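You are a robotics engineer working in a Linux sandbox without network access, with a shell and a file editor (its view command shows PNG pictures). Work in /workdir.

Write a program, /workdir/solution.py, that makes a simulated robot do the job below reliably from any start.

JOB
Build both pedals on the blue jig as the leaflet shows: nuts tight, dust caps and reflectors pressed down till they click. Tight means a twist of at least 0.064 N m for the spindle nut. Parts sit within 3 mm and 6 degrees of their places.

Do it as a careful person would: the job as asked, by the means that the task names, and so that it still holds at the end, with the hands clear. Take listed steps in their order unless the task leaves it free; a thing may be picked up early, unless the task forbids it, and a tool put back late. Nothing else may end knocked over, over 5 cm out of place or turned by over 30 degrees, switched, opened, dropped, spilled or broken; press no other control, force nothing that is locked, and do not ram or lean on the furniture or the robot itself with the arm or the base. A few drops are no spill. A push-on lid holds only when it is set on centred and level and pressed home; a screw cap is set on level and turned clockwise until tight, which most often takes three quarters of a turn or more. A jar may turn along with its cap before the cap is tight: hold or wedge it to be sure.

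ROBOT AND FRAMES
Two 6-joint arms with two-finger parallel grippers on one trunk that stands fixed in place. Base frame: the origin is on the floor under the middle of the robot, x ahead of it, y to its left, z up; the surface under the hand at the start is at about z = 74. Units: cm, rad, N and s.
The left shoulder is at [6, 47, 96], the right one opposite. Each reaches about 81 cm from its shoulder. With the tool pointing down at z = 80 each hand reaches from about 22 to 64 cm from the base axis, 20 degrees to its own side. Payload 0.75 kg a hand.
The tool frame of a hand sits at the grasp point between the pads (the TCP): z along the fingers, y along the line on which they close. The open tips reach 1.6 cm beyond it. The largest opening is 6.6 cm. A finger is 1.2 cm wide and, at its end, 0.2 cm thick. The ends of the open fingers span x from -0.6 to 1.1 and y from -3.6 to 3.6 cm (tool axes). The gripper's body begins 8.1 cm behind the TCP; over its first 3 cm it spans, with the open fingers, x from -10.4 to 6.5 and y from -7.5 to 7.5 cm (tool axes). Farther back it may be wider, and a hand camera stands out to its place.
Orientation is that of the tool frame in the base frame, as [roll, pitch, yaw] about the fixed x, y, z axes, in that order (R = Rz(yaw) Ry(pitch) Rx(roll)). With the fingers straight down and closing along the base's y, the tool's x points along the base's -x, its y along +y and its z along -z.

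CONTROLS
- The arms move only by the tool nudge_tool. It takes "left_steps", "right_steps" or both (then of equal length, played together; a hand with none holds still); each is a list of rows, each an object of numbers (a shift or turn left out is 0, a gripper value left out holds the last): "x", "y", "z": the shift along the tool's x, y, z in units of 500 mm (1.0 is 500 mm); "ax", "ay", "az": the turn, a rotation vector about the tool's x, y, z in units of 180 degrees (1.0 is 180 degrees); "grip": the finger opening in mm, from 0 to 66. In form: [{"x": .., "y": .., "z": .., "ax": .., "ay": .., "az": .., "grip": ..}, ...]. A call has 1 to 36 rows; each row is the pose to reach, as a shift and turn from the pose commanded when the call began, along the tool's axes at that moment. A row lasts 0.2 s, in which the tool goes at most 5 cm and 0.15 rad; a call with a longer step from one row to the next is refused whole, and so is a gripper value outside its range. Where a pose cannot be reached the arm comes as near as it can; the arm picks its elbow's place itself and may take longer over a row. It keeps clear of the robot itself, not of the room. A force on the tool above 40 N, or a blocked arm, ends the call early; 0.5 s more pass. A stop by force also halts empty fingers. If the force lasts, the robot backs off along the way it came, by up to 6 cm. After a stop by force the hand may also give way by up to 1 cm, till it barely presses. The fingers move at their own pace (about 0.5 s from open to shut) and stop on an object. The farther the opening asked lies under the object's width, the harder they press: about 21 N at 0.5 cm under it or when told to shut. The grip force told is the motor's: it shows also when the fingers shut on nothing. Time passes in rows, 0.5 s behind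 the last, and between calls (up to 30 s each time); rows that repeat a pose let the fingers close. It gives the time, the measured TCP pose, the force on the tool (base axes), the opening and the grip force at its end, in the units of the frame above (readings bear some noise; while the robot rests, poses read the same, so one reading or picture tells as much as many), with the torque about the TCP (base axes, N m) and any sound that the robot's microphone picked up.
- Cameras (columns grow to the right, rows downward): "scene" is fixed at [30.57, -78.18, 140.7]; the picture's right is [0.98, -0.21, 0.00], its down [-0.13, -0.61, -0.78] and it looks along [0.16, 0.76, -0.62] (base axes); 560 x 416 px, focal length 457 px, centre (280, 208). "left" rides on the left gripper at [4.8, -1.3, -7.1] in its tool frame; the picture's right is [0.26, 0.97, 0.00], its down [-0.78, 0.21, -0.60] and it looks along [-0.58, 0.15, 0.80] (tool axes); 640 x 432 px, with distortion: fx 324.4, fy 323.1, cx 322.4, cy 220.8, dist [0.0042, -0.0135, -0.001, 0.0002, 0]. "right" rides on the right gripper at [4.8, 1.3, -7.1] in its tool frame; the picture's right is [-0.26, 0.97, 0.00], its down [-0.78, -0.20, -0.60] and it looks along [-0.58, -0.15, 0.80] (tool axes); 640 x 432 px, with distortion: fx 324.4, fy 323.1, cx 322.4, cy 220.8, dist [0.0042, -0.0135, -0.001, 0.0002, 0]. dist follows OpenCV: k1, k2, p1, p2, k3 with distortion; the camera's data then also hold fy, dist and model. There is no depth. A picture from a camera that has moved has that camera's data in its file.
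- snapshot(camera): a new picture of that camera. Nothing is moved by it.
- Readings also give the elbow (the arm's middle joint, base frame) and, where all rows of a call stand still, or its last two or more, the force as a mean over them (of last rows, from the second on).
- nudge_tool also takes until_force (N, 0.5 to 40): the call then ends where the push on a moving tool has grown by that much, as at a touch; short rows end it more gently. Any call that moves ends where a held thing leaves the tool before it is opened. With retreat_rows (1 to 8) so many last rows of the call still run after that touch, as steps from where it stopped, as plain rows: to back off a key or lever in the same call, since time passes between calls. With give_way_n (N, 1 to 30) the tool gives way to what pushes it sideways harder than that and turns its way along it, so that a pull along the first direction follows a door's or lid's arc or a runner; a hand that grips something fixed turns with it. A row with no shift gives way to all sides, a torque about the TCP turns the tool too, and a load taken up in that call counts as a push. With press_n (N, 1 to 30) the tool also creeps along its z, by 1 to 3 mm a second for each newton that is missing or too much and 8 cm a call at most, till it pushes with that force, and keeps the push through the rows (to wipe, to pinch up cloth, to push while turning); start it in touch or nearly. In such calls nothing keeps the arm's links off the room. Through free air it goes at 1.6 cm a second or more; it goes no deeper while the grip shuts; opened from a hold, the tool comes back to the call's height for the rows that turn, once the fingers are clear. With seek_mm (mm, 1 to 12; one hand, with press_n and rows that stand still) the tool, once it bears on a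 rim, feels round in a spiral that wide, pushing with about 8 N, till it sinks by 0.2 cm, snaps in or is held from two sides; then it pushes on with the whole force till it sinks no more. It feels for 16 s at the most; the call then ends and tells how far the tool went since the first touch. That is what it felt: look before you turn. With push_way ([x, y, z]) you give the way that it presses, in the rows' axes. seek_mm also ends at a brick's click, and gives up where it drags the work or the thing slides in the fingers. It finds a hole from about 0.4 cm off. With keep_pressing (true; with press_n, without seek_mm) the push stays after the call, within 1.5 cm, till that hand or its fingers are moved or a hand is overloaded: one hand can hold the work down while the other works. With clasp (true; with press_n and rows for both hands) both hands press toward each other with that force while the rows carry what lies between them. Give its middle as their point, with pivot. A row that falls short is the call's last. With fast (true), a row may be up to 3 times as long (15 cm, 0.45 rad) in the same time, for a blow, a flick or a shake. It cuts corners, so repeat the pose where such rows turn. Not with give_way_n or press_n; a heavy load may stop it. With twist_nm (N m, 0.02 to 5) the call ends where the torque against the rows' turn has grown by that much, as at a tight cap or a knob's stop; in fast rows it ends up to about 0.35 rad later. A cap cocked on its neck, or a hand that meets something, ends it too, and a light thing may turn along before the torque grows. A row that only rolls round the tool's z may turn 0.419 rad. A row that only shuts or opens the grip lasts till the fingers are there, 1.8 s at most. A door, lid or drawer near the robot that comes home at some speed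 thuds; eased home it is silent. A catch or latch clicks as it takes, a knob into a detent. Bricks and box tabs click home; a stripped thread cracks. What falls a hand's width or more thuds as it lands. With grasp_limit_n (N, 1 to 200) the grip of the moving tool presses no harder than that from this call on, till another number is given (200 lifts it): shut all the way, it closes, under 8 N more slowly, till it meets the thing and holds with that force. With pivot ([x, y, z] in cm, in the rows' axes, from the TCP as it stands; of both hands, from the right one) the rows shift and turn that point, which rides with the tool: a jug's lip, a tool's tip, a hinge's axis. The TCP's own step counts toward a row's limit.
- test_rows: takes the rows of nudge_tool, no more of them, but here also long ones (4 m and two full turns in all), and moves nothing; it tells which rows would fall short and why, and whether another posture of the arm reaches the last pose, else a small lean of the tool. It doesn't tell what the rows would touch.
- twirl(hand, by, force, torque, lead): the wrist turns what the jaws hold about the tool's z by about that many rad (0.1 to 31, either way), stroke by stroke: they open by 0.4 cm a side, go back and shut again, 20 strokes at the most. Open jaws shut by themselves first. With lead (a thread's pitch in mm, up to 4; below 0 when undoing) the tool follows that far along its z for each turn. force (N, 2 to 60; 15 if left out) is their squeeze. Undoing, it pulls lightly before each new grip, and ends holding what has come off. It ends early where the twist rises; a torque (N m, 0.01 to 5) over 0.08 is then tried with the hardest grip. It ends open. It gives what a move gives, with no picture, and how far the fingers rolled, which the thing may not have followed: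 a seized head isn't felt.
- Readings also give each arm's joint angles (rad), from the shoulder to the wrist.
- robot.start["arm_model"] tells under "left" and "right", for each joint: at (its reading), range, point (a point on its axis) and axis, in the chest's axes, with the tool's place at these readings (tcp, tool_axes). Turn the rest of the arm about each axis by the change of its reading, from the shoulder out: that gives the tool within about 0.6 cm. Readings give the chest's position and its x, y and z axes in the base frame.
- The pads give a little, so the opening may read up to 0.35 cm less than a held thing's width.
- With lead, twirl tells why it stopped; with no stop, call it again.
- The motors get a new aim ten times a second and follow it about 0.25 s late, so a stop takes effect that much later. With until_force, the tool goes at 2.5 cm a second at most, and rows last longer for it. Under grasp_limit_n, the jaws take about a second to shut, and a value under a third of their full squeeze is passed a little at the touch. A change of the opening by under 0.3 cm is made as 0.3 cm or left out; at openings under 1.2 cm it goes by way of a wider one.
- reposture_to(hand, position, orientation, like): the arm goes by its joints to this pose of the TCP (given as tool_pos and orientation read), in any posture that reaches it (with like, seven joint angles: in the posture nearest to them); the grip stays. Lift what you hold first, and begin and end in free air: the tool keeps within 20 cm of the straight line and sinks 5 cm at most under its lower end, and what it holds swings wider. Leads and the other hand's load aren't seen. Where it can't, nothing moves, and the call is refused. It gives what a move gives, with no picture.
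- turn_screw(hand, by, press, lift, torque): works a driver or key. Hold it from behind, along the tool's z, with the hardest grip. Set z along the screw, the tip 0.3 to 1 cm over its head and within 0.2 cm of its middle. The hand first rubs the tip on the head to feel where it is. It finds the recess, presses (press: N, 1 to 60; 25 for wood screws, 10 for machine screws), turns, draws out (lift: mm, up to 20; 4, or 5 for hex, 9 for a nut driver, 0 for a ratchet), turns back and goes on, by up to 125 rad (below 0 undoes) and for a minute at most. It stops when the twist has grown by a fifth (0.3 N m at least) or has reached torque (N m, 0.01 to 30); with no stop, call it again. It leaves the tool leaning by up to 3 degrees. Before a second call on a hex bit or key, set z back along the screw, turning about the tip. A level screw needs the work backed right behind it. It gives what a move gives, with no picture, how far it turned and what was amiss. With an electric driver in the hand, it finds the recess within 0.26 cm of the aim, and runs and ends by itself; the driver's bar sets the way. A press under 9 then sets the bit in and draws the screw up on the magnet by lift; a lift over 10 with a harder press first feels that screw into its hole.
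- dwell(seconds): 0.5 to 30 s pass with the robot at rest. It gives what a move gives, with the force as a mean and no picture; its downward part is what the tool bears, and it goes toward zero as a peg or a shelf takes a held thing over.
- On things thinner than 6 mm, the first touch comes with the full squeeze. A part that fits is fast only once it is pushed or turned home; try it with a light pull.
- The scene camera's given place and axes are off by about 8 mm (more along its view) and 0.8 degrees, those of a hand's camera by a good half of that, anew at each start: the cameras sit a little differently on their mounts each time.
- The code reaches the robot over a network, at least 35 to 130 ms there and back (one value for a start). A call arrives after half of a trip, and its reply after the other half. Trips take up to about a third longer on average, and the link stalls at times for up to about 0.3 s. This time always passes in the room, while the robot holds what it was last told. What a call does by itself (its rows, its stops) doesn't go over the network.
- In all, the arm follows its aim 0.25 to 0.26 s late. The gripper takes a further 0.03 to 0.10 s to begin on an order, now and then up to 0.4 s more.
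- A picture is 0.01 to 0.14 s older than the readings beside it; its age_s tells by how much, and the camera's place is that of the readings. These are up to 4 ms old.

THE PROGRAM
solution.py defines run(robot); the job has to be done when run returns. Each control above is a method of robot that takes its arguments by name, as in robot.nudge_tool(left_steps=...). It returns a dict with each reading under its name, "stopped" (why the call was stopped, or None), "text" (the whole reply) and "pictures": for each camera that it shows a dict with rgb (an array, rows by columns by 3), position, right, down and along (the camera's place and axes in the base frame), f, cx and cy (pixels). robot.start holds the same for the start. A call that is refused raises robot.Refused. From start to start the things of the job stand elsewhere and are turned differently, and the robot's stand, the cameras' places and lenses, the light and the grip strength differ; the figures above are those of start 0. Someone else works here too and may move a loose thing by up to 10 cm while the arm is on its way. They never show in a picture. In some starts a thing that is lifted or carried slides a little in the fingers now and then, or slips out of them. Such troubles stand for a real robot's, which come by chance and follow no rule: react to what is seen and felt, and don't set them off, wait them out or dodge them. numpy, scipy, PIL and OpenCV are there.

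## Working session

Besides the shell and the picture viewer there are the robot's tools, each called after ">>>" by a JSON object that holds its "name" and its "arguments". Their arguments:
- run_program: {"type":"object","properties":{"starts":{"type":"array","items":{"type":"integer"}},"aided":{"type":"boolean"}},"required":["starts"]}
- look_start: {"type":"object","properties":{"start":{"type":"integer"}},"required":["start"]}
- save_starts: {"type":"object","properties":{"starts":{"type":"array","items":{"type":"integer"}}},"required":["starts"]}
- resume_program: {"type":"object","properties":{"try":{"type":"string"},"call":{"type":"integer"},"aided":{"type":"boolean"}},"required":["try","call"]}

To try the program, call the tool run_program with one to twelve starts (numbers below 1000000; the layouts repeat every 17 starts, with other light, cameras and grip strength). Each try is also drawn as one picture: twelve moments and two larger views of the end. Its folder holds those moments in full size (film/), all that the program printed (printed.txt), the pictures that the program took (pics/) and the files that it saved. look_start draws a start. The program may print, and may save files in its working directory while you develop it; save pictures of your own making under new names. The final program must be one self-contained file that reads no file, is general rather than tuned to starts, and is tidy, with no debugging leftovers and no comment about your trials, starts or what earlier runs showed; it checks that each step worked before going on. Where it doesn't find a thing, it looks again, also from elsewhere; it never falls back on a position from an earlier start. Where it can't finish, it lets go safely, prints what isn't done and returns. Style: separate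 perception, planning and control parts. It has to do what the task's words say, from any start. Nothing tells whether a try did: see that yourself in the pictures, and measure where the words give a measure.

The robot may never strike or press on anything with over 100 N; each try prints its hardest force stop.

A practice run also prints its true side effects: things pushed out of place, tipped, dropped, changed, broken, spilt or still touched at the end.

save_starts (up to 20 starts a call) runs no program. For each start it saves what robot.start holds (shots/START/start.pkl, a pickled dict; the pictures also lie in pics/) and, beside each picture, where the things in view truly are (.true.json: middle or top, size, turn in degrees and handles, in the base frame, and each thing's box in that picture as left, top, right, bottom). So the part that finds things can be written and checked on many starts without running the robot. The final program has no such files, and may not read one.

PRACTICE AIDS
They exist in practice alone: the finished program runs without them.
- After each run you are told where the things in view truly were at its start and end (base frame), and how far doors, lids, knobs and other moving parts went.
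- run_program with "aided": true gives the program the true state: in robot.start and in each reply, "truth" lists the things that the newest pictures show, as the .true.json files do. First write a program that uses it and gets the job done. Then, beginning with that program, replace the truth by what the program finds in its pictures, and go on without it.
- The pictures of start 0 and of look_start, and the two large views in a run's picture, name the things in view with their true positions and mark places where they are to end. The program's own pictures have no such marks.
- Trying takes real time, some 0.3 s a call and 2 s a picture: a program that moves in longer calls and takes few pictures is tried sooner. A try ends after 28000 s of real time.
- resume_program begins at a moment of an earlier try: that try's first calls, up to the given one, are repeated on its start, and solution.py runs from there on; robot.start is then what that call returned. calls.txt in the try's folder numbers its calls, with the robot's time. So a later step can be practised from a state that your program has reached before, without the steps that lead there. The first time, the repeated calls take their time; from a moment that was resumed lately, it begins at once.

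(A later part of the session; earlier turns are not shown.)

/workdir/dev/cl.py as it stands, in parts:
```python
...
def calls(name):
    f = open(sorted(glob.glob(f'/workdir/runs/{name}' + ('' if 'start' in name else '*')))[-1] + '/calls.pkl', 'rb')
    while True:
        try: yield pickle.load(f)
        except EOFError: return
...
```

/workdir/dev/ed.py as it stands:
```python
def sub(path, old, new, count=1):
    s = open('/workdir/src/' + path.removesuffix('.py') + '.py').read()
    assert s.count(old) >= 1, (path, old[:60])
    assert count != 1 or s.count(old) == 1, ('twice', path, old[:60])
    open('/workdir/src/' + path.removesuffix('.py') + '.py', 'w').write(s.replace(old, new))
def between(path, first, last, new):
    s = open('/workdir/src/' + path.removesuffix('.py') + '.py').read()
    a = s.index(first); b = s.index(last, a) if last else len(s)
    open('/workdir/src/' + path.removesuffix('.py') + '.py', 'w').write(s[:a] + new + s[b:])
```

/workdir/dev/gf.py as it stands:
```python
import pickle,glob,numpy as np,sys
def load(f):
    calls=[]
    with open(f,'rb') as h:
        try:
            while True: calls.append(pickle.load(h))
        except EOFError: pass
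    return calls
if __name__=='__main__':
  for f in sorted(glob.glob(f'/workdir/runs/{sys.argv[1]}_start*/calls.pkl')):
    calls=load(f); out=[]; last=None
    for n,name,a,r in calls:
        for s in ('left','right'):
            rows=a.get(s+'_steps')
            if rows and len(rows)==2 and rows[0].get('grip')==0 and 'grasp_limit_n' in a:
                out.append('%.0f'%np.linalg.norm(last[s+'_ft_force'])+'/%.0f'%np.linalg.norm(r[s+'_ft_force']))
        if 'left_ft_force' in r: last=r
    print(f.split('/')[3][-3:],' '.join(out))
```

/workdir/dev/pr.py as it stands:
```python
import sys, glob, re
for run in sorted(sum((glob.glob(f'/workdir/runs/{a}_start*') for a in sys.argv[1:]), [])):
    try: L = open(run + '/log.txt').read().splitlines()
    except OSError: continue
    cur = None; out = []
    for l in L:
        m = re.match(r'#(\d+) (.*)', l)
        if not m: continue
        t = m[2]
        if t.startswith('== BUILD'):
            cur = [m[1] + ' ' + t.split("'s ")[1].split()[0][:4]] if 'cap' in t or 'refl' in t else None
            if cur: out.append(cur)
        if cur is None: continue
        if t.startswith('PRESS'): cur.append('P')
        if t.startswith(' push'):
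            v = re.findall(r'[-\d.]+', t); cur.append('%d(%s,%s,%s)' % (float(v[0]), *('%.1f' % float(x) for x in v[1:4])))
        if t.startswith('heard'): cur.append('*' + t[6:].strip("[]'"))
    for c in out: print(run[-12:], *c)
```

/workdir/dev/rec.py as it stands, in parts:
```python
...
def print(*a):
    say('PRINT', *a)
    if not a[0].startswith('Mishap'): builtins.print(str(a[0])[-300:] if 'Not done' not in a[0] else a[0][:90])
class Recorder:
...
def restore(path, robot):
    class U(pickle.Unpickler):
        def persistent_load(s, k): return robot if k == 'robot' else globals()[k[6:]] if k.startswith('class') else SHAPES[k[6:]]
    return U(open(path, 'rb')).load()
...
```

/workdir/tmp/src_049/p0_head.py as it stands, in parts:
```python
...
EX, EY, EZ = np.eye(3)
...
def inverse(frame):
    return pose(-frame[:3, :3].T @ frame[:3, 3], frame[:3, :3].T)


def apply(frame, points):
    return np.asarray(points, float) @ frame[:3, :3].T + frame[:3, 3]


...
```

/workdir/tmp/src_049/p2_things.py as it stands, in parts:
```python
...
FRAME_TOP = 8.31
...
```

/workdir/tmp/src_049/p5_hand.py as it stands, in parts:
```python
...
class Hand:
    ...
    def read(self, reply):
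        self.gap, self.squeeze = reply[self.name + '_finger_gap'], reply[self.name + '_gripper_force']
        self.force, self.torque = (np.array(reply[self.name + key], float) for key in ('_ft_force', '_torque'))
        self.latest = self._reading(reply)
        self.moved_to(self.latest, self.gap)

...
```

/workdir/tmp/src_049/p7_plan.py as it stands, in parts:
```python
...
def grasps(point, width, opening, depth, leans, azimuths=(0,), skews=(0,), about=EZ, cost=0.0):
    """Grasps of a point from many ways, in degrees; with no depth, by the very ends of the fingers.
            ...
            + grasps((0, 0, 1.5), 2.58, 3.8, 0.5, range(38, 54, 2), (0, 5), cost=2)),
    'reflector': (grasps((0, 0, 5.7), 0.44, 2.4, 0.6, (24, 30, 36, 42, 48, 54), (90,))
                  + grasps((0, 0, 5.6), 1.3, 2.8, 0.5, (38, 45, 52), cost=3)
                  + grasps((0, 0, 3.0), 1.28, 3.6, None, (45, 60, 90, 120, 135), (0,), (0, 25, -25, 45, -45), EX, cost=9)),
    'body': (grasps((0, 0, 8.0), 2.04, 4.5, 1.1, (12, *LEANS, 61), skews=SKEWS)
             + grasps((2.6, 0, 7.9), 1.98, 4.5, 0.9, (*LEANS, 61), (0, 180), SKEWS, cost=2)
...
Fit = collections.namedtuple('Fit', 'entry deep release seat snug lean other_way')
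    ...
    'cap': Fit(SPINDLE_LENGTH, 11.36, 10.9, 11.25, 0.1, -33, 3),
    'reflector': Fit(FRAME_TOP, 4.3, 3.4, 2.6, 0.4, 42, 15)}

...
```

View /workdir/tmp/a.png

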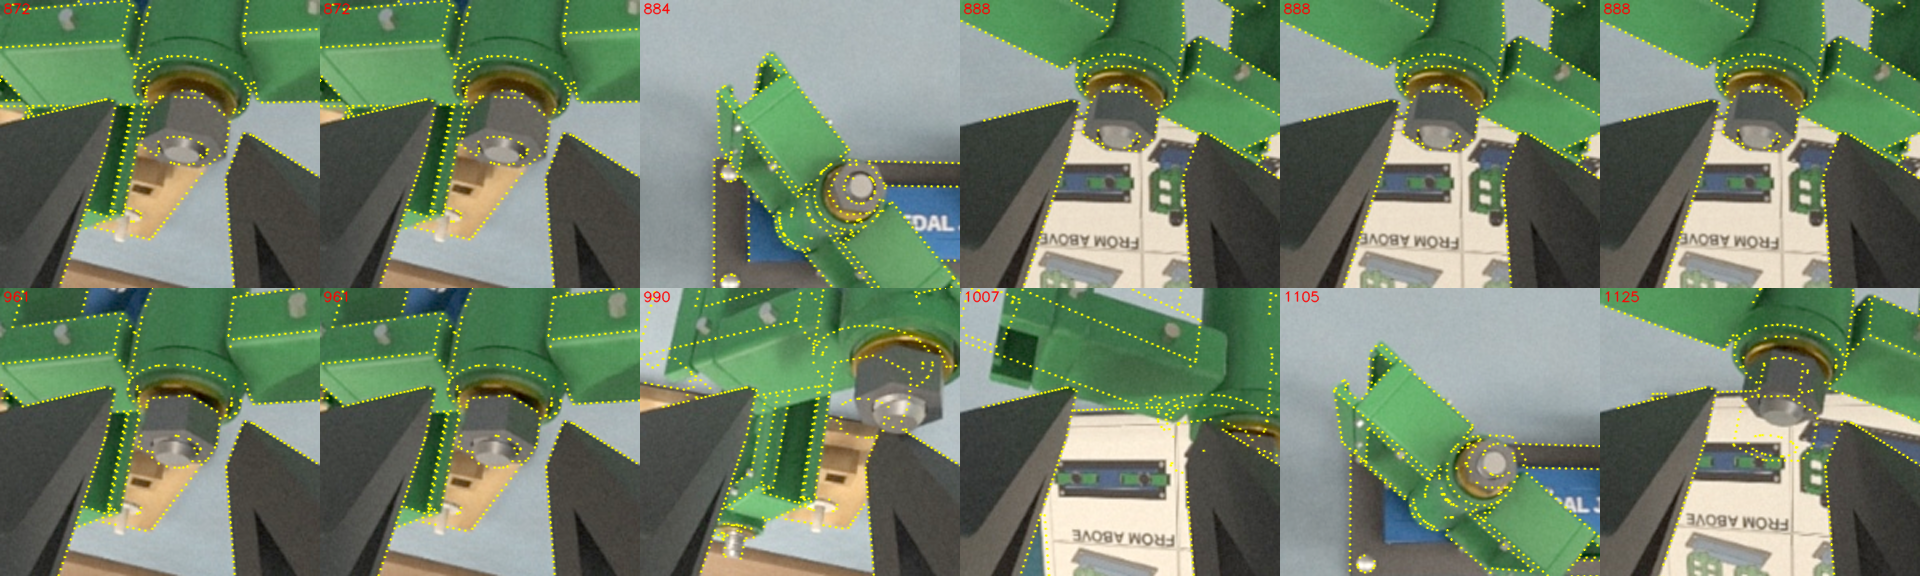

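```bash
cd /workdir; sed -n '/^#978 grip/,/^#1015/p' runs/049_start146/log.txt | cut -c1-130 | sed 's/  */ /g; s/array(//g' | head -n 34; cd dev; python - <<'EOF'
from gf import *
np.set_printoptions(suppress=True, precision=2, linewidth=200)
for n,name,a,r in load('/workdir/runs/049_start146/calls.pkl'):
    if 976<=n<=1000 and 'left_tool_pos' in r: print(n,name[:6],len(a.get('left_steps',[])),np.array(r['left_tool_pos']),np.array(r['left_orientation']),r['left_ft_force'],r['left_torque'][2],r['left_finger_gap'])
EOF
cd ..; python dev/vs.py 049_start146 3 0.8 961 990 999 
```

```text
976 nudge_ 1 [53.93  3.1  89.12] [3.1  0.63 2.57] [-2.8, 3.1, 1.2] 0.03 2.3
977 nudge_ 1 [54.09  2.95 89.15] [3.1  0.64 2.57] [0.2, -0.9, 1.3] 0.03 2.3
978 nudge_ 1 [54.2   3.16 89.02] [3.09 0.64 2.57] [1.6, -1.7, 3.1] 0.05 1.18
979 nudge_ 2 [53.9   3.23 88.91] [3.1  0.61 2.36] [4.4, -3.9, 2.6] 0.04 1.22
980 nudge_ 2 [53.75  3.14 88.92] [3.12 0.61 2.16] [-3.0, 2.0, 5.3] 0.08 1.22
981 nudge_ 2 [53.67  3.11 88.93] [3.13 0.62 1.95] [-3.5, 2.0, 4.9] 0.07 1.22
982 nudge_ 2 [53.62  3.16 89.01] [3.13 0.62 1.73] [-3.2, 1.3, 4.8] 0.12 1.22
983 dwell 0 [53.65  3.2  89.01] [3.14 0.62 1.74] [-4.1, 2.8, 6.6] 0.1 1.22
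984 dwell 0 [53.64  3.23 89.01] [3.14 0.62 1.74] [-3.1, 2.6, 5.6] 0.1 1.22
985 dwell 0 [53.64  3.23 89.01] [3.14 0.62 1.74] [-3.3, 1.9, 4.8] 0.13 1.22
986 dwell 0 [53.65  3.23 89.01] [3.14 0.62 1.74] [-3.7, 1.5, 5.6] 0.09 1.22
987 nudge_ 1 [53.42  2.87 88.89] [3.13 0.62 1.61] [2.3, -1.7, 0.7] -0.03 0.0
988 repost 0 [53.34  2.79 88.87] [3.13 0.62 1.61] [8.1, -5.7, 3.7] -0.05 0.0
989 nudge_ 1 [53.12  2.63 88.8 ] [3.13 0.62 1.61] [4.1, -4.4, 1.7] -0.01 2.3
991 nudge_ 9 [53.21  2.4  89.02] [3.1  0.62 2.55] [0.0, -1.8, 2.5] -0.1 2.24
992 nudge_ 1 [53.25  2.44 89.01] [3.09 0.62 2.55] [-0.8, -2.7, 6.9] -0.01 2.24
993 nudge_ 1 [53.37  2.35 88.99] [3.09 0.63 2.55] [-0.6, -2.2, 8.1] -0.02 2.24
994 nudge_ 1 [53.55  2.35 88.92] [3.09 0.64 2.55] [-2.7, -3.4, 11.5] 0.01 2.24
995 nudge_ 1 [53.7   2.47 88.88] [3.08 0.64 2.55] [1.1, -8.0, 13.4] -0.1 2.21
996 nudge_ 2 [53.49  2.15 88.93] [3.08 0.64 2.54] [1.3, -2.5, 4.3] 0.01 2.27
997 nudge_ 1 [53.7   2.47 88.77] [3.07 0.64 2.54] [0.2, 1.3, 4.2] -0.01 0.0
998 nudge_ 1 [53.1   1.87 88.82] [3.07 0.64 2.52] [-1.3, 1.2, 3.6] -0.03 2.27
1000 nudge_ 2 [53.06  1.98 88.82] [3.09 0.62 2.54] [-1.4, -0.9, 5.6] -0.04 2.27
```

View /workdir/tmp/a.png

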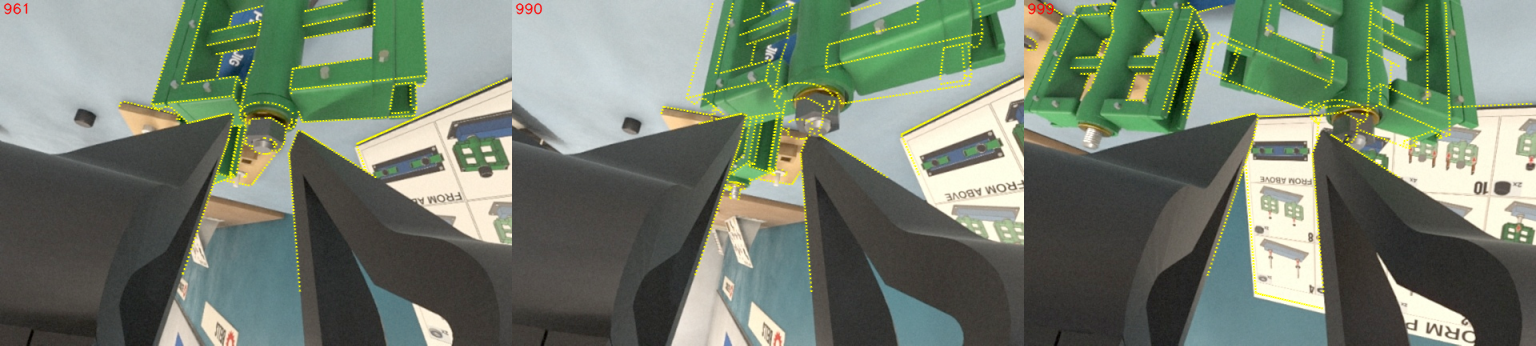

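```bash
cd /workdir; sed -n '/^#2[0-9] /,/^#560/p' runs/049_start144/log.txt | grep "plan\|INSERT\|feel\|MISHAP\|BUILD\|flats\|track spindle" | sed 's/array(//g; s/  */ /g' | awk '/track spindle/{t=$0; next} /feel/{n++; if (n%3==1) print $0 " |" substr(t,index(t,"spindle")+7); next} {print}' | cut -c1-170 | head -n 60; sed -n '/^#1124/,/^#1260/p' runs/049_start142/log.txt | grep "plan\|INSERT\|PICK\|MISHAP\|BUILD\|FIND\|spot\|SET_\|STOP\|reach" | sed 's/array(//g; s/  */ /g; s/\[(.*//' | cut -c1-150 | head -n 30
```

```text
#27 == BUILD the left pedal's spindle t=38 cpu=55
#27 plan 1.7 left final pt [0. 0. 4.2] skew 0 way 0 az -69 lean 42 at [49.7 11. 80.2] -> az -70 lean 42 at [53.3 -1.9 80.4]
#30 plan 1.7 left final pt [0. 0. 4.2] skew 0 way 0 az -69 lean 42 at [49.7 11. 80.2] -> az -70 lean 42 at [53.3 -1.9 80.4]
#44 plan 1.2 left final pt [0. 0. 4.2] skew 0 way 0 az -70 lean 43 at [49.9 10.8 83.1] -> az -71 lean 41 at [53.3 -1.9 80.3]
#44 INSERT left
#50 feel [ 3.6 -2.33] h 2.83 up 0.00 F [ 5.9 -5. -2.4] | 0.91/315 ([2.94, 0.06, 3.66]), [ -81.7 , -118.9 , 30.74]))
#63 == BUILD the right pedal's spindle t=112 cpu=62
#63 plan 0.4 right final pt [0. 0. 4.2] skew 0 way 0 az 84 lean 35 at [ 54.7 -26.5 80.2] -> az 90 lean 35 at [ 53.3 -15.7 80.5]
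#66 plan 0.4 right final pt [0. 0. 4.2] skew 0 way 0 az 84 lean 35 at [ 54.7 -26.5 80.2] -> az 90 lean 35 at [ 53.4 -15.7 80.5]
#82 plan 0.3 right final pt [0. 0. 4.2] skew 0 way 0 az 84 lean 36 at [ 55. -26.3 83.3] -> az 90 lean 34 at [ 53.4 -15.7 80.6]
#82 INSERT right
#92 feel [ 0.47 -0.06] h 0.72 up 0.00 F [-2.4 -3.1 7.7] | 0.72/238 ([ 2.81, -0. , 4.04]), [ 107.5 , -105.99, -35.21]))
#128 feel [0.66 0.55] h 0.72 up 0.00 F [-3. -2. 5.4] | 0.67/255 ([ 2.99, -0. , 3.87]), [ 107.51, -104.78, -36.1 ]))
#189 feel [ 0.47 -0.27] h 1.11 up 0.00 F [-2.4 -0.6 6.9] | 0.72/268 ([ 3.36, -0.07, 3.7 ]), [ 105.51, -104.06, -38.6 ]))
#208 feel [-0.62 0.36] h 0.79 up 0.00 F [-3.4 -1. 5.8] | 0.79/259 ([ 3.39, -0.06, 3.7 ]), [ 105.46, -103.85, -38.39]))
#226 feel [-0.19 -0.47] h 1.13 up 0.00 F [-3.1 -1.4 4.7] | 0.77/256 ([ 3.47, -0.09, 3.65]), [ 104.26, -103.69, -39.76]))
#253 feel [0.36 1.57] h 1.03 up 0.00 F [-1.9 -0.4 6.8] | 0.74/274 ([ 3.53, -0.03, 3.69]), [ 106.36, -103.37, -37.76]))
#302 MISHAP the spindle does not go in
#302 == BUILD the right pedal's spindle t=401 cpu=78
#302 plan 0.4 right final pt [0. 0. 4.2] skew 0 way 0 az 91 lean 35 at [ 53.4 -14.8 83.9] -> az 89 lean 41 at [ 53.3 -14.9 80.8]
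#308 flats [-8, 12, -4]
#308 plan 0.3 right final pt [0. 0. 4.2] skew 0 way 0 az 89 lean 42 at [ 53.5 -14.9 85.6] -> az 95 lean 35 at [ 53.2 -14.7 80.9]
#308 INSERT right
#314 feel [2.03 0.8 ] h 2.56 up 0.00 F [ 0.6 -0.3 0.2] | 0.70/261 ([ 3.74, -0.01, 3.77]), [ 112.17, -102.39, -35.34]))
#343 feel [0.3 0.51] h 1.15 up 0.00 F [-1.2 -0.1 5.1] | 0.82/247 ([4.22, 0.1 , 3.14]), [105.66, -99.37, -39.73]))
#352 feel [ 0.12 -0.2 ] h 1.17 up 0.00 F [-2.1 -0.1 3.9] | 0.84/229 ([4.17, 0.05, 3.19]), [ 106.08, -100.53, -39.67]))
#361 feel [-0.56 -0.1 ] h 1.15 up 0.00 F [-3.4 -0.7 4.3] | 0.85/228 ([ 4.12, -0. , 3.26]), [ 106.82, -101.82, -39.38]))
#370 feel [0.55 1.27] h 1.06 up 0.00 F [-1.3 -0.4 4. ] | 0.77/222 ([4.1 , 0.01, 3.33]), [ 107.44, -102.54, -38.31]))
#379 feel [-0.03 -0.26] h 1.10 up 0.00 F [-3.6 -1.6 4.4] | 0.82/224 ([4.07, 0.01, 3.36]), [ 107.66, -102.95, -37.78]))
#388 feel [ 0.29 -0.42] h 1.09 up 0.00 F [0.9 0.6 4.6] | 0.83/224 ([4.05, 0. , 3.4 ]), [ 108.09, -103.49, -37.3 ]))
#389 MISHAP the spindle does not go in
#389 == BUILD the right pedal's spindle t=492 cpu=91
#389 plan 0.3 right final pt [0. 0. 4.2] skew 0 way 0 az 94 lean 36 at [ 53.5 -14.5 84.3] -> az 93 lean 38 at [ 53.3 -14.5 80.8]
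#395 flats [2, 24, -6]
#395 plan 0.3 right final pt [0. 0. 4.2] skew 0 way 0 az 93 lean 38 at [ 53.6 -14.5 85.6] -> az 91 lean 38 at [ 53.4 -14.5 80.8]
#395 INSERT right
#418 feel [0.08 2.15] h 0.88 up 0.00 F [-2.3 -1. 6.4] | 0.81/247 ([4.52, 0.09, 2.84]), [101.21, -98.47, -42.46]))
#436 feel [-2.39 0.98] h 1.95 up 0.00 F [-4.6 -1.6 7. ] | 0.61/245 ([4.87, 0.04, 2.58]), [ 97.37, -94.73, -47.6 ]))
#446 feel [-0.7 -0.28] h 1.07 up 0.00 F [-5.6 -1.4 5.2] | 0.67/241 ([ 4.99, -0.04, 2.41]), [ 93.14, -95.29, -49.22]))
#465 feel [0.65 0.77] h 1.04 up 0.00 F [-1.9 -1.4 4.8] | 0.68/259 ([5.07, 0.02, 2.31]), [ 90.38, -94.91, -48.56]))
#518 feel [-1.13 0.86] h 1.08 up 0.00 F [-4.2 -1.1 4.4] | 0.76/255 ([5.23, 0.02, 2.08]), [ 87.67, -93.42, -49.89]))
#528 feel [-1.16 0.08] h 1.08 up 0.00 F [-1.4 -1.5 5. ] | 0.74/252 ([ 5.18, -0. , 2.17]), [ 88.11, -94.73, -49.3 ]))
#532 MISHAP the spindle does not go in
#532 == BUILD the right pedal's spindle t=662 cpu=110
#532 plan 2.7 right final pt [0. 0. 4.2] skew 0 way 0 az 91 lean 53 at [ 53.5 -14.7 84.4] -> az 86 lean 57 at [ 53.5 -14.7 81.2]
#538 flats [20, 20, 20]
#538 plan 2.9 right final pt [0. 0. 4.2] skew 0 way 0 az 85 lean 57 at [ 53.6 -14.6 85.9] -> az 65 lean 57 at [ 53.8 -14.8 81.2]
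#538 INSERT right
#547 feel [0.93 1.16] h 0.75 up 0.00 F [-5.3 -2.4 3.7] | 0.77/237 ([5.35, 0.07, 1.85]), [ 65.23, -102.8 , -38.58]))
#1124 spot True cap free [ 51.2 -10.7 75.4] tilt 166 yaw 125 
#1124 MISHAP no grasp takes the cap to its place
#1124 == BUILD the right pedal's cap t=1599 cpu=295
#1124 FIND cap lost [ 51.2 -10.7 75.4] tilt 166 yaw 125
#1139 spot True cap free [ 51.2 -10.6 75.5] tilt 37 yaw 33 
#1147 plan 4.3 right final pt [0. 0. 1.1] skew 0 way 0 az 72 lean 11 at [ 51.1 -10.7 76.6] -> az 60 lean -26 at [53.4 -6.3 88.4]
#1149 spot True cap free [ 51.2 -10.5 75.5] tilt 38 yaw 36 
#1149 plan 4.1 right final pt [0. 0. 1.1] skew 0 way 0 az 78 lean 12 at [ 51.1 -10.6 76.5] -> az 60 lean -26 at [53.4 -6.4 88.4]
#1149 PICK right
#1161 plan 1.7 right final pt [0. 0. 1.1] skew 0 way 0 az 93 lean 11 at [ 51.2 -10.4 79.4] -> az 61 lean -23 at [53.4 -6.3 88.2]
#1161 INSERT right
#1172 right hand out of reach, approached as far as the arm can row 6 (row 6: the arm is stretched; short by 1.5 cm and 0.052 rad)
#1173 MISHAP the right arm was stopped
#1173 == BUILD the right pedal's cap t=1756 cpu=458
#1173 plan 18.6 right REST pt [0. 0. 1.1] skew 0 way 0 az 59 lean -9 at [53. -6.6 89.7] -> az -163 lean -9 at [ 48.6 -47.8 75.4]
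#1173 SET_DOWN right
#1184 spot True cap free [ 48.1 -48.1 75. ] tilt 180 yaw 45 
#1184 plan 21.8 right REST pt [0. 0. 1.1] skew 0 way 0 az 85 lean 47 at [ 48.1 -48.6 75.9] -> az 80 lean -43 at [33.8 -0.9 75.7]
#1186 spot True cap free [ 48.1 -48.2 75. ] tilt 180 yaw -150 
#1186 plan 21.8 right REST pt [0. 0. 1.1] skew 0 way 0 az 80 lean 47 at [ 48.1 -48.6 75.9] -> az 80 lean -43 at [33.8 -0.9 75.7]
#1186 PICK right
#1198 plan 25.9 right REST pt [0. 0. 1.1] skew 0 way 0 az 75 lean 44 at [ 47.5 -48.7 78.1] -> az 99 lean -47 at [34.1 -0.9 75.8]
#1198 SET_DOWN right
#1209 spot True cap free [33.6 -0.1 75.3] tilt 89 yaw 8 
#1209 plan 3.5 left final pt [0. 0. 1.1] skew 0 way 0 az -81 lean 42 at [33.6 0.5 75.9] -> az -30 lean -47 at [53.2 -5.5 88.1]
#1212 spot True cap free [33.7 -0. 75.3] tilt 88 yaw 8 
#1212 plan 3.5 left final pt [0. 0. 1.1] skew 0 way 0 az -80 lean 41 at [33.6 0.6 75.9] -> az -30 lean -47 at [53.2 -5.5 88.1]
#1212 PICK left
#1214 MISHAP the cap is no longer there
#1215 == BUILD the right pedal's cap t=1850 cpu=492
```

```bash
cd /workdir; python dev/pr.py 049 | grep " cap" | grep -v "snap"; python dev/vs.py 049_start145 5 3 r1323:250,90,128,170 r1332 1332 r1338 1338 r1176 1176 r1224 1224 150/r1275; grep -n "REFLECTOR_LENGTH =" src/*.py; grep -n "def tray_shape" -A22 src/p2_things.py; sed -n '/^#1312/,/^#1350/p' runs/049_start145/log.txt | grep "track refl\|feel\|grip" | sed 's/array(//g; s/  */ /g' | cut -c1-120
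```

```text
049_start142 1121 cap
049_start142 1124 cap
049_start142 1173 cap
src/p2_things.py:12:REFLECTOR_LENGTH = 6.2
25:def tray_shape(side):
26-    solids = [box((-3.47, 19.42), (-12.34 * side, 12.56 * side), (-TRAY_HEIGHT, 0), 'wood'),
27-              cylinder(1.7, (0, 0.37), 'white', (15.26, 4.32 * side)),
28-              cylinder(0.5, (0, 2.4), 'white', (15.26, 4.32 * side), 8)]
29-    for name, (x, y, z) in TRAY_PLACES.items():
30-        y *= side
31-        if z:
32-            solids.append(cylinder(0.6, (0, z - 0.01), 'steel', (x, y), 8))
33-        else:
34-            half_x, half_y, top = (1.3, 1.4, 1.5) if name == 'spindle' else (1.1, 0.7, 1.4)
35-            solids.append(box((x - half_x, x + half_x), (y - half_y, y + half_y), (0, top), 'wood'))
36-    return Shape(solids, outlined=2)
37-
38-
39-def jig_shape():
40-    """The plate, the block, its sockets and screws, and last the place of its lettering."""
41-    solids = [box(3.59, 10.81, (0, 0.5), 'plate'), box(1.83, 9.2, (0.5, JIG_TOP), 'jig')]
42-    for end in (-1, 1):
43-        solids.append(box(0.77, (end * SOCKET_Y - 0.89, end * SOCKET_Y + 0.89), (1, JIG_TOP + 0.003), 'socket'))
44-        solids += [cylinder(0.44, (0.1, 0.56), 'screw', (x, end * 10.01), 12) for x in (-2.81, 2.81)]
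45-    return Shape(solids + [box(0.8, 3.6, (1, JIG_TOP + 0.003), 'jig')], outlined=len(solids))
46-
47-
#1314 track reflector 0.83/84 reflector free [ 51.8 -38.1 78.5] tilt 0 yaw 86
#1316 track reflector 0.80/98 reflector free [ 51.8 -38.1 78.5] tilt 0 yaw 85
#1318 track reflector 0.78/114 reflector free [ 51.8 -38.1 78.5] tilt 0 yaw 85
#1323 track reflector 0.79/146 reflector free [ 51.8 -38.1 78.5] tilt 0 yaw 86
#1330 grip 0 gap 0.38 N 32.9 Fz -0.6 tz 0.01
#1332 track reflector 0.88/80 ([4.15, 0.07, 5.39]), [-104.4 , -102.39, 40.54]))
#1334 track reflector 0.84/87 ([4.19, 0.07, 5.35]), [-103.98, -102.3 , 40.76]))
#1336 track reflector 0.91/125 ([ 4.22, -0.01, 5.28]), [ -98.33, -106.38, 38.28]))
#1338 track reflector 0.91/134 ([4.3 , 0.01, 5.21]), [ -96.87, -106.56, 38.77]))
#1338 feel [-1.48 -0.47] h 8.50 up 0.00 F [ 5.3 6.3 -0.8]
#1342 track reflector 0.89/79 ([4.27, 0.02, 5.23]), [ -96.84, -106.93, 38.57]))
#1342 feel [1.02 0.89] h 8.23 up 0.03 F [0.2 0.8 4.7]
#1346 track reflector 0.89/82 ([4.25, 0.03, 5.26]), [ -96.94, -107.22, 38.47]))
#1346 feel [ 0.98 -1.18] h 8.24 up 0.01 F [-0.3 2.2 5.6]
#1349 track reflector 0.92/80 ([4.24, 0.03, 5.27]), [ -97.03, -107.33, 38.43]))
#1349 feel [ 1.39 -1.32] h 8.24 up 0.01 F [2. 3.3 5.1]
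#1353 track reflector 0.92/80 ([4.24, 0.03, 5.26]), [ -96.97, -107.21, 38.44]))
#1353 feel [ 0.39 -0.17] h 8.23 up 0.01 F [-0.5 1.1 4.1]
#1358 track reflector 0.94/77 ([4.25, 0.02, 5.26]), [ -96.89, -107.07, 38.43]))
#1358 feel [-2.07 -0.46] h 8.00 up 0.00 F [-2.3 -0.8 4.1]
#1361 track reflector 0.93/78 ([4.24, 0.03, 5.27]), [ -97. , -107.19, 38.4 ]))
#1361 feel [-0.01 0.5 ] h 8.21 up 0.01 F [1.3 3.1 5.5]
#1364 track reflector 0.93/80 ([4.23, 0.03, 5.27]), [ -97.08, -107.19, 38.42]))
#1364 feel [0.71 1.56] h 8.25 up -0.02 F [-0.7 0.3 4.1]
#1369 track reflector 0.89/81 ([4.23, 0.03, 5.27]), [ -97.13, -107.22, 38.44]))
#1369 feel [ 0.52 -0.77] h 8.21 up 0.01 F [-0.2 0.8 5.4]
#1375 track reflector 0.86/67 ([4.26, 0.01, 5.24]), [ -96.97, -106.79, 38.53]))
#1375 feel [-3.93 -2.89] h 6.65 up 0.04 F [-0.5 1.1 5.8]
#1379 track reflector 0.89/63 ([ 4.51, -0.08, 5.06]), [ -94.9 , -103.85, 40. ]))
#1379 feel [-3.4 -1.69] h 6.62 up 0.03 F [-2.1 -0.6 5.8]
#1383 track reflector 0.88/65 ([ 4.52, -0.07, 5.05]), [ -94.88, -103.76, 40.2 ]))
#1383 feel [-3.1 -1.84] h 6.54 up 0.04 F [-2.6 -0.3 5.4]
#1386 track reflector 0.85/68 ([ 4.52, -0.1 , 5.04]), [ -94.94, -103.48, 40.03]))
#1386 feel [-3.12 -1.17] h 6.57 up 0.04 F [-2.1 0. 4.8]
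#1389 track reflector 0.86/68 ([ 4.51, -0.12, 5.04]), [ -94.92, -103.44, 39.79]))
#1389 feel [-1.96 -1. ] h 6.58 up 0.03 F [-1.2 -1.2 3.7]
#1393 track reflector 0.85/70 ([ 4.7 , -0.21, 4.86]), [ -93.27, -100.84, 40.86]))
#1393 feel [-1.33 -0.67] h 6.52 up 0.05 F [-1.7 -0.4 6.3]
#1397 track reflector 0.85/69 ([ 4.66, -0.19, 4.89]), [ -93.43, -101.55, 40.54]))
#1397 feel [-0.33 -0.44] h 6.42 up 0.06 F [-2.6 0.5 6.2]
#1401 track reflector 0.86/56 ([ 4.57, -0.23, 4.93]), [ -94.31, -101.91, 39.47]))
#1401 feel [ 0.42 -0.19] h 5.39 up 0.06 F [-2.8 -2.1 5. ]
#1404 track reflector 0.83/57 ([ 4.56, -0.22, 4.93]), [ -94.32, -102. , 39.5 ]))
#1404 feel [ 0.26 -0.21] h 5.35 up 0.04 F [-1.9 -0.6 4.1]
#1408 track reflector 0.83/53 ([ 4.56, -0.22, 4.93]), [ -94.26, -102.04, 39.42]))
#1408 feel [ 0.33 -0.19] h 5.10 up 0.04 F [-2.3 -0.9 4.9]
#1411 track reflector 0.92/82 ([ 4.45, -0.16, 5.03]), [ -95.82, -102.94, 39.39]))
#1413 track reflector 0.93/81 ([ 4.45, -0.14, 5.03]), [ -96.02, -102.98, 39.51]))
#1415 track reflector 0.94/78 ([ 4.44, -0.15, 5.04]), [ -96.04, -102.96, 39.5 ]))
#1415 feel [-0.32 -0.29] h 8.77 up 0.00 F [-3.5 -3.4 0.2]
#1422 track reflector 0.69/99 ([ 4.63, -0.15, 4.83]), [ -94.93, -101.15, 41.31]))
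#1422 feel [-0.57 -0.78] h 3.48 up 0.03 F [-0.2 0.1 3.2]
#1424 grip 1.6 gap 1.57 N 0.0 Fz -2.0 tz -0.06
#1428 grip 0 gap 0.0 N 25.8 Fz -0.3 tz 0.05
#1446 grip 0 gap 0.0 N 26.0 Fz 2.1 tz 0.05
#1453 grip 0 gap 0.0 N 25.6 Fz -1.4 tz -0.09
#1460 grip 0 gap 0.0 N 26.1 Fz 0.7 tz -0.09
```

View /workdir/tmp/a.png

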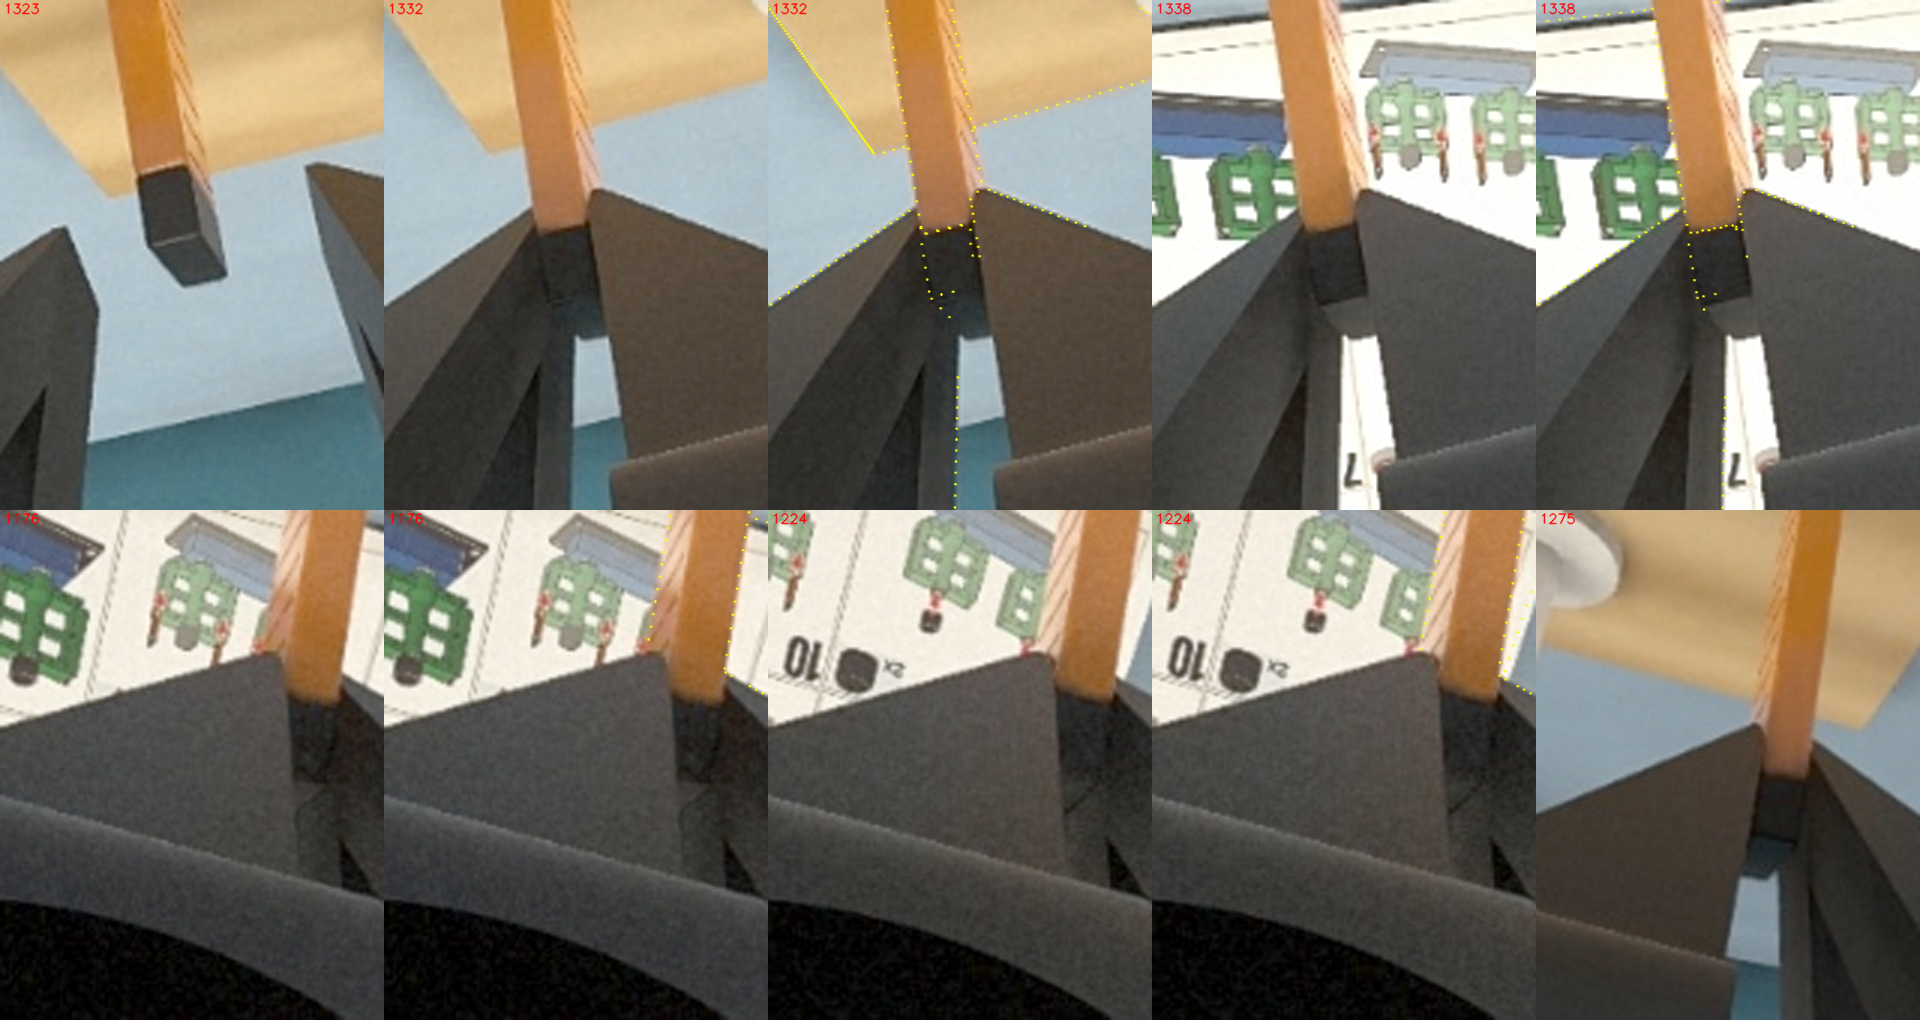

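```bash
cd /workdir; cat > dev/base.py <<'EOF'
import sys, os, pickle, glob, time
os.makedirs('/workdir/tmp/base', exist_ok=True); os.chdir('/workdir/tmp/base')
exec(compile(''.join(open(f).read() for f in sorted(glob.glob('/workdir/src/p*.py'))) + open('/workdir/dev/rec.py').read(), 'all.py', 'exec'))
from builtins import print
class _R:
    class Refused(Exception): pass
    start = None
REC = Recorder(_R())
def at(run, start, call):
    ks = sorted(int(os.path.basename(f)[:-4]) for f in glob.glob(f'/workdir/runs/{run}_start{start}/ck/*.pkl'))
    return restore(f'/workdir/runs/{run}_start{start}/ck/{max(k for k in ks if k <= call)}.pkl', REC)
EOF
cd dev; OMP_NUM_THREADS=1 python - <<'EOF'
exec(open('base.py').read())
for st,c in ((149,1287),(145,1312),(153,1218)):
  job=at('049',st,c)
  for h in job.scene.hands:
    M=inverse(h.tool.pose)@h.camera.pose if hasattr(h,'camera') else h.mount
    print(st,h.name,M[:3,3],M[:3,2])
    for z in (5.7,4.4,3.8,3.2):
        out=[]
        for g in grasps((0,0,z),.42,2.4,.6,(24,30,36,42,48,54),(90,))[::2]:
            p=apply(inverse(g.tool@M),[(0,.64,0),(0,-.64,0)]); out.append((220+323*p[:,1]/p[:,2]).min().round())
        print('  ',z,out)
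EOF
cd ..; sed -n '/^#1275/,/^#1300/p' runs/049_start150/log.txt | grep "track refl\|feel\|sunk" | sed 's/array(//g; s/  */ /g' | cut -c1-120 | head -n 24; grep -n "def spread" -A8 src/p*.py | cut -d- -f3-; grep -n "def loosen" -A14 src/p3*.py;  grep -n "def observe" -A12 src/p3*.py; grep -n "def fit" -A8 src/p4*.py; grep -n "def match" -A50 src/p4*.py | grep -n "support\|count"
```

```text
149 left [ 4.07 -0.79 -6.97] [-0.58  0.15  0.8 ]
   5.7 [np.float64(16.0), np.float64(-1.0), np.float64(-19.0), np.float64(-38.0), np.float64(-58.0), np.float64(-80.0)]
   4.4 [np.float64(38.0), np.float64(25.0), np.float64(12.0), np.float64(-1.0), np.float64(-15.0), np.float64(-28.0)]
   3.8 [np.float64(49.0), np.float64(38.0), np.float64(28.0), np.float64(16.0), np.float64(6.0), np.float64(-5.0)]
   3.2 [np.float64(61.0), np.float64(52.0), np.float64(44.0), np.float64(35.0), np.float64(27.0), np.float64(19.0)]
149 right [ 4.57  1.7  -7.03] [-0.57 -0.16  0.8 ]
   5.7 [np.float64(40.0), np.float64(25.0), np.float64(10.0), np.float64(-7.0), np.float64(-24.0), np.float64(-41.0)]
   4.4 [np.float64(63.0), np.float64(52.0), np.float64(40.0), np.float64(29.0), np.float64(18.0), np.float64(7.0)]
   3.8 [np.float64(74.0), np.float64(65.0), np.float64(56.0), np.float64(46.0), np.float64(38.0), np.float64(30.0)]
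   3.2 [np.float64(86.0), np.float64(78.0), np.float64(71.0), np.float64(64.0), np.float64(58.0), np.float64(52.0)]
145 left [ 3.94 -1.63 -6.7 ] [-0.57  0.16  0.8 ]
   5.7 [np.float64(22.0), np.float64(5.0), np.float64(-13.0), np.float64(-32.0), np.float64(-52.0), np.float64(-74.0)]
   4.4 [np.float64(44.0), np.float64(31.0), np.float64(19.0), np.float64(5.0), np.float64(-8.0), np.float64(-22.0)]
   3.8 [np.float64(56.0), np.float64(45.0), np.float64(34.0), np.float64(23.0), np.float64(13.0), np.float64(3.0)]
   3.2 [np.float64(68.0), np.float64(59.0), np.float64(51.0), np.float64(42.0), np.float64(34.0), np.float64(27.0)]
145 right [ 4.67  1.38 -7.13] [-0.57 -0.15  0.8 ]
   5.7 [np.float64(42.0), np.float64(27.0), np.float64(11.0), np.float64(-5.0), np.float64(-22.0), np.float64(-39.0)]
   4.4 [np.float64(64.0), np.float64(53.0), np.float64(42.0), np.float64(30.0), np.float64(20.0), np.float64(9.0)]
   3.8 [np.float64(75.0), np.float64(66.0), np.float64(57.0), np.float64(47.0), np.float64(39.0), np.float64(31.0)]
   3.2 [np.float64(87.0), np.float64(79.0), np.float64(72.0), np.float64(65.0), np.float64(59.0), np.float64(53.0)]
153 left [ 4.79 -2.   -7.02] [-0.57  0.16  0.81]
   5.7 [np.float64(52.0), np.float64(38.0), np.float64(24.0), np.float64(8.0), np.float64(-7.0), np.float64(-23.0)]
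   4.4 [np.float64(75.0), np.float64(64.0), np.float64(54.0), np.float64(43.0), np.float64(33.0), np.float64(24.0)]
   3.8 [np.float64(86.0), np.float64(77.0), np.float64(69.0), np.float64(60.0), np.float64(53.0), np.float64(45.0)]
   3.2 [np.float64(98.0), np.float64(91.0), np.float64(84.0), np.float64(78.0), np.float64(72.0), np.float64(67.0)]
153 right [ 4.11  0.96 -7.08] [-0.58 -0.16  0.8 ]
   5.7 [np.float64(18.0), np.float64(1.0), np.float64(-16.0), np.float64(-35.0), np.float64(-54.0), np.float64(-75.0)]
   4.4 [np.float64(40.0), np.float64(28.0), np.float64(15.0), np.float64(2.0), np.float64(-11.0), np.float64(-24.0)]
   3.8 [np.float64(51.0), np.float64(41.0), np.float64(30.0), np.float64(19.0), np.float64(9.0), np.float64(-1.0)]
   3.2 [np.float64(63.0), np.float64(54.0), np.float64(46.0), np.float64(37.0), np.float64(30.0), np.float64(22.0)]
#1275 track reflector 0.84/82 ([ 3.47, -0.06, 5.66]), [-107.77, -106.39, 33.34]))
#1277 track reflector 0.83/66 ([ 3.49, -0.08, 5.63]), [-108.03, -106.13, 33.17]))
#1279 track reflector 0.84/81 ([ 3.52, -0.09, 5.61]), [-107.56, -106.24, 33.12]))
#1281 track reflector 0.82/64 ([ 3.54, -0.09, 5.6 ]), [-107.43, -106.11, 33.33]))
#1281 feel [2.29 1.35] h 8.87 up 0.01 F [ 7.8 -6.6 0.6]
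#1283 sunk to 8.32 F [-1.7 1.2 6.9]
#1284 track reflector 0.79/112 ([ 3.48, -0.05, 6.07]), [-116.8 , -105.21, 30.17]))
#1284 feel [ 4.45 -3.26] h 8.03 up 0.04 F [-1.7 1.2 6.9]
#1288 sunk to 8.02 F [ 3.4 -2.9 0. ]
#1289 track reflector 0.75/69 ([ 3.51, -0.03, 6.13]), [-115.64, -105.12, 31.13]))
#1289 feel [1.03 1.13] h 7.89 up 0.01 F [ 3.4 -2.9 0. ]
#1293 sunk to 7.72 F [-5.3 3.3 8.3]
#1294 track reflector 0.89/124 ([ 3.62, -0.2 , 5.31]), [-116.38, -98.23, 34. ]))
#1294 feel [-1.17 5.02] h 8.48 up 0.04 F [-5.3 3.3 8.3]
#1296 sunk to 8.58 F [-0.5 -0.5 4.3]
#1297 track reflector 0.80/99 ([ 3.64, -0.15, 5.31]), [-115.37, -99.01, 34.55]))
#1297 feel [-1.65 -0.96] h 8.54 up 0.02 F [-0.5 -0.5 4.3]
#1300 sunk to 8.39 F [ 1.9 -1.9 7.3]
src/p3_filter.py:45:def spread(shift, angle):
    """Six standard deviations from a shift and a turn in degrees, each one number or three."""
    return np.concatenate([np.broadcast_to(shift, 3), np.broadcast_to(angle, 3) * DEG])


class Frame:
    """An uncertain pose in a parent frame, or in the base frame."""

    def __init__(self, belief, parent, local, sigmas):
87:    def loosen(self, sigmas, about=None):
88-        """Adds doubt along the parent's axes, or along and about the axes of a pose in the base frame."""
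89-        change = np.eye(6)
90-        if about is not None:
91-            about = inverse(self.parent.pose) @ about if self.parent else about
92-            change = twist_about(about[:3, 3] - self.local[:3, 3], about[:3, :3])
93-        self.belief.cov[self.rows, self.rows] += change @ np.diag(np.square(sigmas)) @ change.T
94-
95-    def reset(self, parent, local, sigmas):
96-        """Forgets what was known and starts from a new pose."""
97-        self.parent, self.local = parent, local
98-        self.belief.cov[self.rows] = 0
99-        self.belief.cov[:, self.rows] = 0
100-        self.loosen(sigmas)
101-
38:    def observe(self, rows, errors, sigmas):
39-        """Takes in measurements: rows times the change of the belief should be errors."""
40-        rows = np.atleast_2d(rows) / np.reshape(sigmas, (-1, 1))
41-        gain = np.linalg.solve(rows @ self.cov @ rows.T + np.eye(len(rows)), np.atleast_1d(errors) / sigmas)
42-        self.commit(self.cov @ rows.T @ gain, rows.T @ rows)
43-
44-
45-def spread(shift, angle):
46-    """Six standard deviations from a shift and a turn in degrees, each one number or three."""
47-    return np.concatenate([np.broadcast_to(shift, 3), np.broadcast_to(angle, 3) * DEG])
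48-
49-
50-class Frame:
225:    def fit(self, things, least=0.45):
226-        """Fits things together and, if the picture bears them out, takes the fit into the belief."""
227-        support, delta, information = self.match(things)
228-        if support >= least:
229-            self.belief.commit(delta, information)
230-        return support
231-
232-    def track(self, thing, doubts, about=None, least=0.45):
233-        """Fits a thing that may have moved, allowing for the least of some doubts that gives a good fit."""
14:221-        counts = [len(outline.points) for outline in outlines]
15:222-        self.count = sum(counts)
16:223-        return np.dot(counts, [outline.support() for outline in outlines]) / max(self.count, 1), delta, information
20:227-        support, delta, information = self.match(things)
21:228-        if support >= least:
23:230-        return support
31:238-            support, delta, information = self.match([thing])
32:239-            if support - 0.05 * k > best[0]:
33:240-                best = support - 0.05 * k, support, delta, information, self.belief.cov
34:241-            if support > 0.72:
36:243-        _, support, delta, information, cov = best
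37:244-        self.belief.cov = cov if support >= least else before
38:245-        if support >= least:
40:247-        return support
```

```bash
cd /workdir/dev; cat ed.py; python - <<'EOF'
from ed import *
# reflector grasps
between('p7_plan', "    'reflector': (grasps((0, 0, 5.7)", "    'body': (grasps((0, 0, 8.0)", """    'reflector': (grasps((0, 0, 3.2), 0.42, 2.4, 0.6, (24, 30, 36, 42, 48), (90,))
                  + grasps((0, 0, 3.2), 1.28, 3.6, None, (35, 45, 60, 90, 120, 135, 145), (0,), (0, 25, -25, 45, -45), EX, cost=12)),
""")
sub('p7_plan', "Fit(FRAME_TOP, 4.3, 3.4, 2.6, 0.4, 42, 15)", "Fit(FRAME_TOP, 6.6, 6.0, 2.6, 0.35, 33, 30)")
EOF
grep -n "'reflector'" -A2 ../src/p7_plan.py; grep -n "def imagining" -A14 ../src/p6_scene.py; grep -n "def lose" -A8 ../src/p*.py | cut -d- -f3-; grep -n "def seen_from" -A8 ../src/p3*.py
```

```text
def sub(path, old, new, count=1):
    s = open('/workdir/src/' + path.removesuffix('.py') + '.py').read()
    assert s.count(old) >= 1, (path, old[:60])
    assert count != 1 or s.count(old) == 1, ('twice', path, old[:60])
    open('/workdir/src/' + path.removesuffix('.py') + '.py', 'w').write(s.replace(old, new))
def between(path, first, last, new):
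    s = open('/workdir/src/' + path.removesuffix('.py') + '.py').read()
    a = s.index(first); b = s.index(last, a) if last else len(s)
    open('/workdir/src/' + path.removesuffix('.py') + '.py', 'w').write(s[:a] + new + s[b:])
58:    'reflector': (grasps((0, 0, 3.2), 0.42, 2.4, 0.6, (24, 30, 36, 42, 48), (90,))
59-                  + grasps((0, 0, 3.2), 1.28, 3.6, None, (35, 45, 60, 90, 120, 135, 145), (0,), (0, 25, -25, 45, -45), EX, cost=12)),
60-    'body': (grasps((0, 0, 8.0), 2.04, 4.5, 1.1, (12, *LEANS, 61), skews=SKEWS)
--
83:    'reflector': Fit(FRAME_TOP, 6.6, 6.0, 2.6, 0.35, 33, 30)}
84-
85-# The parts that click: the height of their foot once they have, and the hardest push to give them.
--
87:SNAPS = {'cap': Snap(11.1, 56), 'reflector': Snap(2.4, 40)}
88-
89-
288:    def imagining(self, moves):
289-        """Lets parts stand elsewhere for a while; each move is a part, a parent frame and a pose in it."""
290-        before = [(part, part.parent, part.local) for part, _, _ in moves]
291-        for part, parent, local in moves:
292-            part.parent, part.local = parent, local
293-        yield
294-        for part, parent, local in before:
295-            part.parent, part.local = parent, local
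296-
297-    def group(self, base):
298-        """A fixed thing with the parts that stand in it."""
299-        def root(frame):
300-            return root(frame.parent) if frame.parent else frame
301-        return [thing for thing in self.things if root(thing) is base]
302-
../src/p6_scene.py:231:    def lose(self):
        self.attach(None)
        self.state, self.holder = 'lost', None


class Pedal:
    """One socket of the jig. A spindle rocks in it under a push, so all that is built rides on a frame that may sway."""

    def __init__(self, jig, side):
82:    def seen_from(self, other):
83-        """The pose in another frame, and its shift and turn there per row of the belief."""
84-        (own, jacobian), (above, carried) = self.placed(self.belief.zero()), other.placed(self.belief.zero())
85-        return inverse(above) @ own, np.linalg.solve(twist_about(own[:3, 3], above[:3, :3]), jacobian - carried)
86-
87-    def loosen(self, sigmas, about=None):
88-        """Adds doubt along the parent's axes, or along and about the axes of a pose in the base frame."""
89-        change = np.eye(6)
90-        if about is not None:
```

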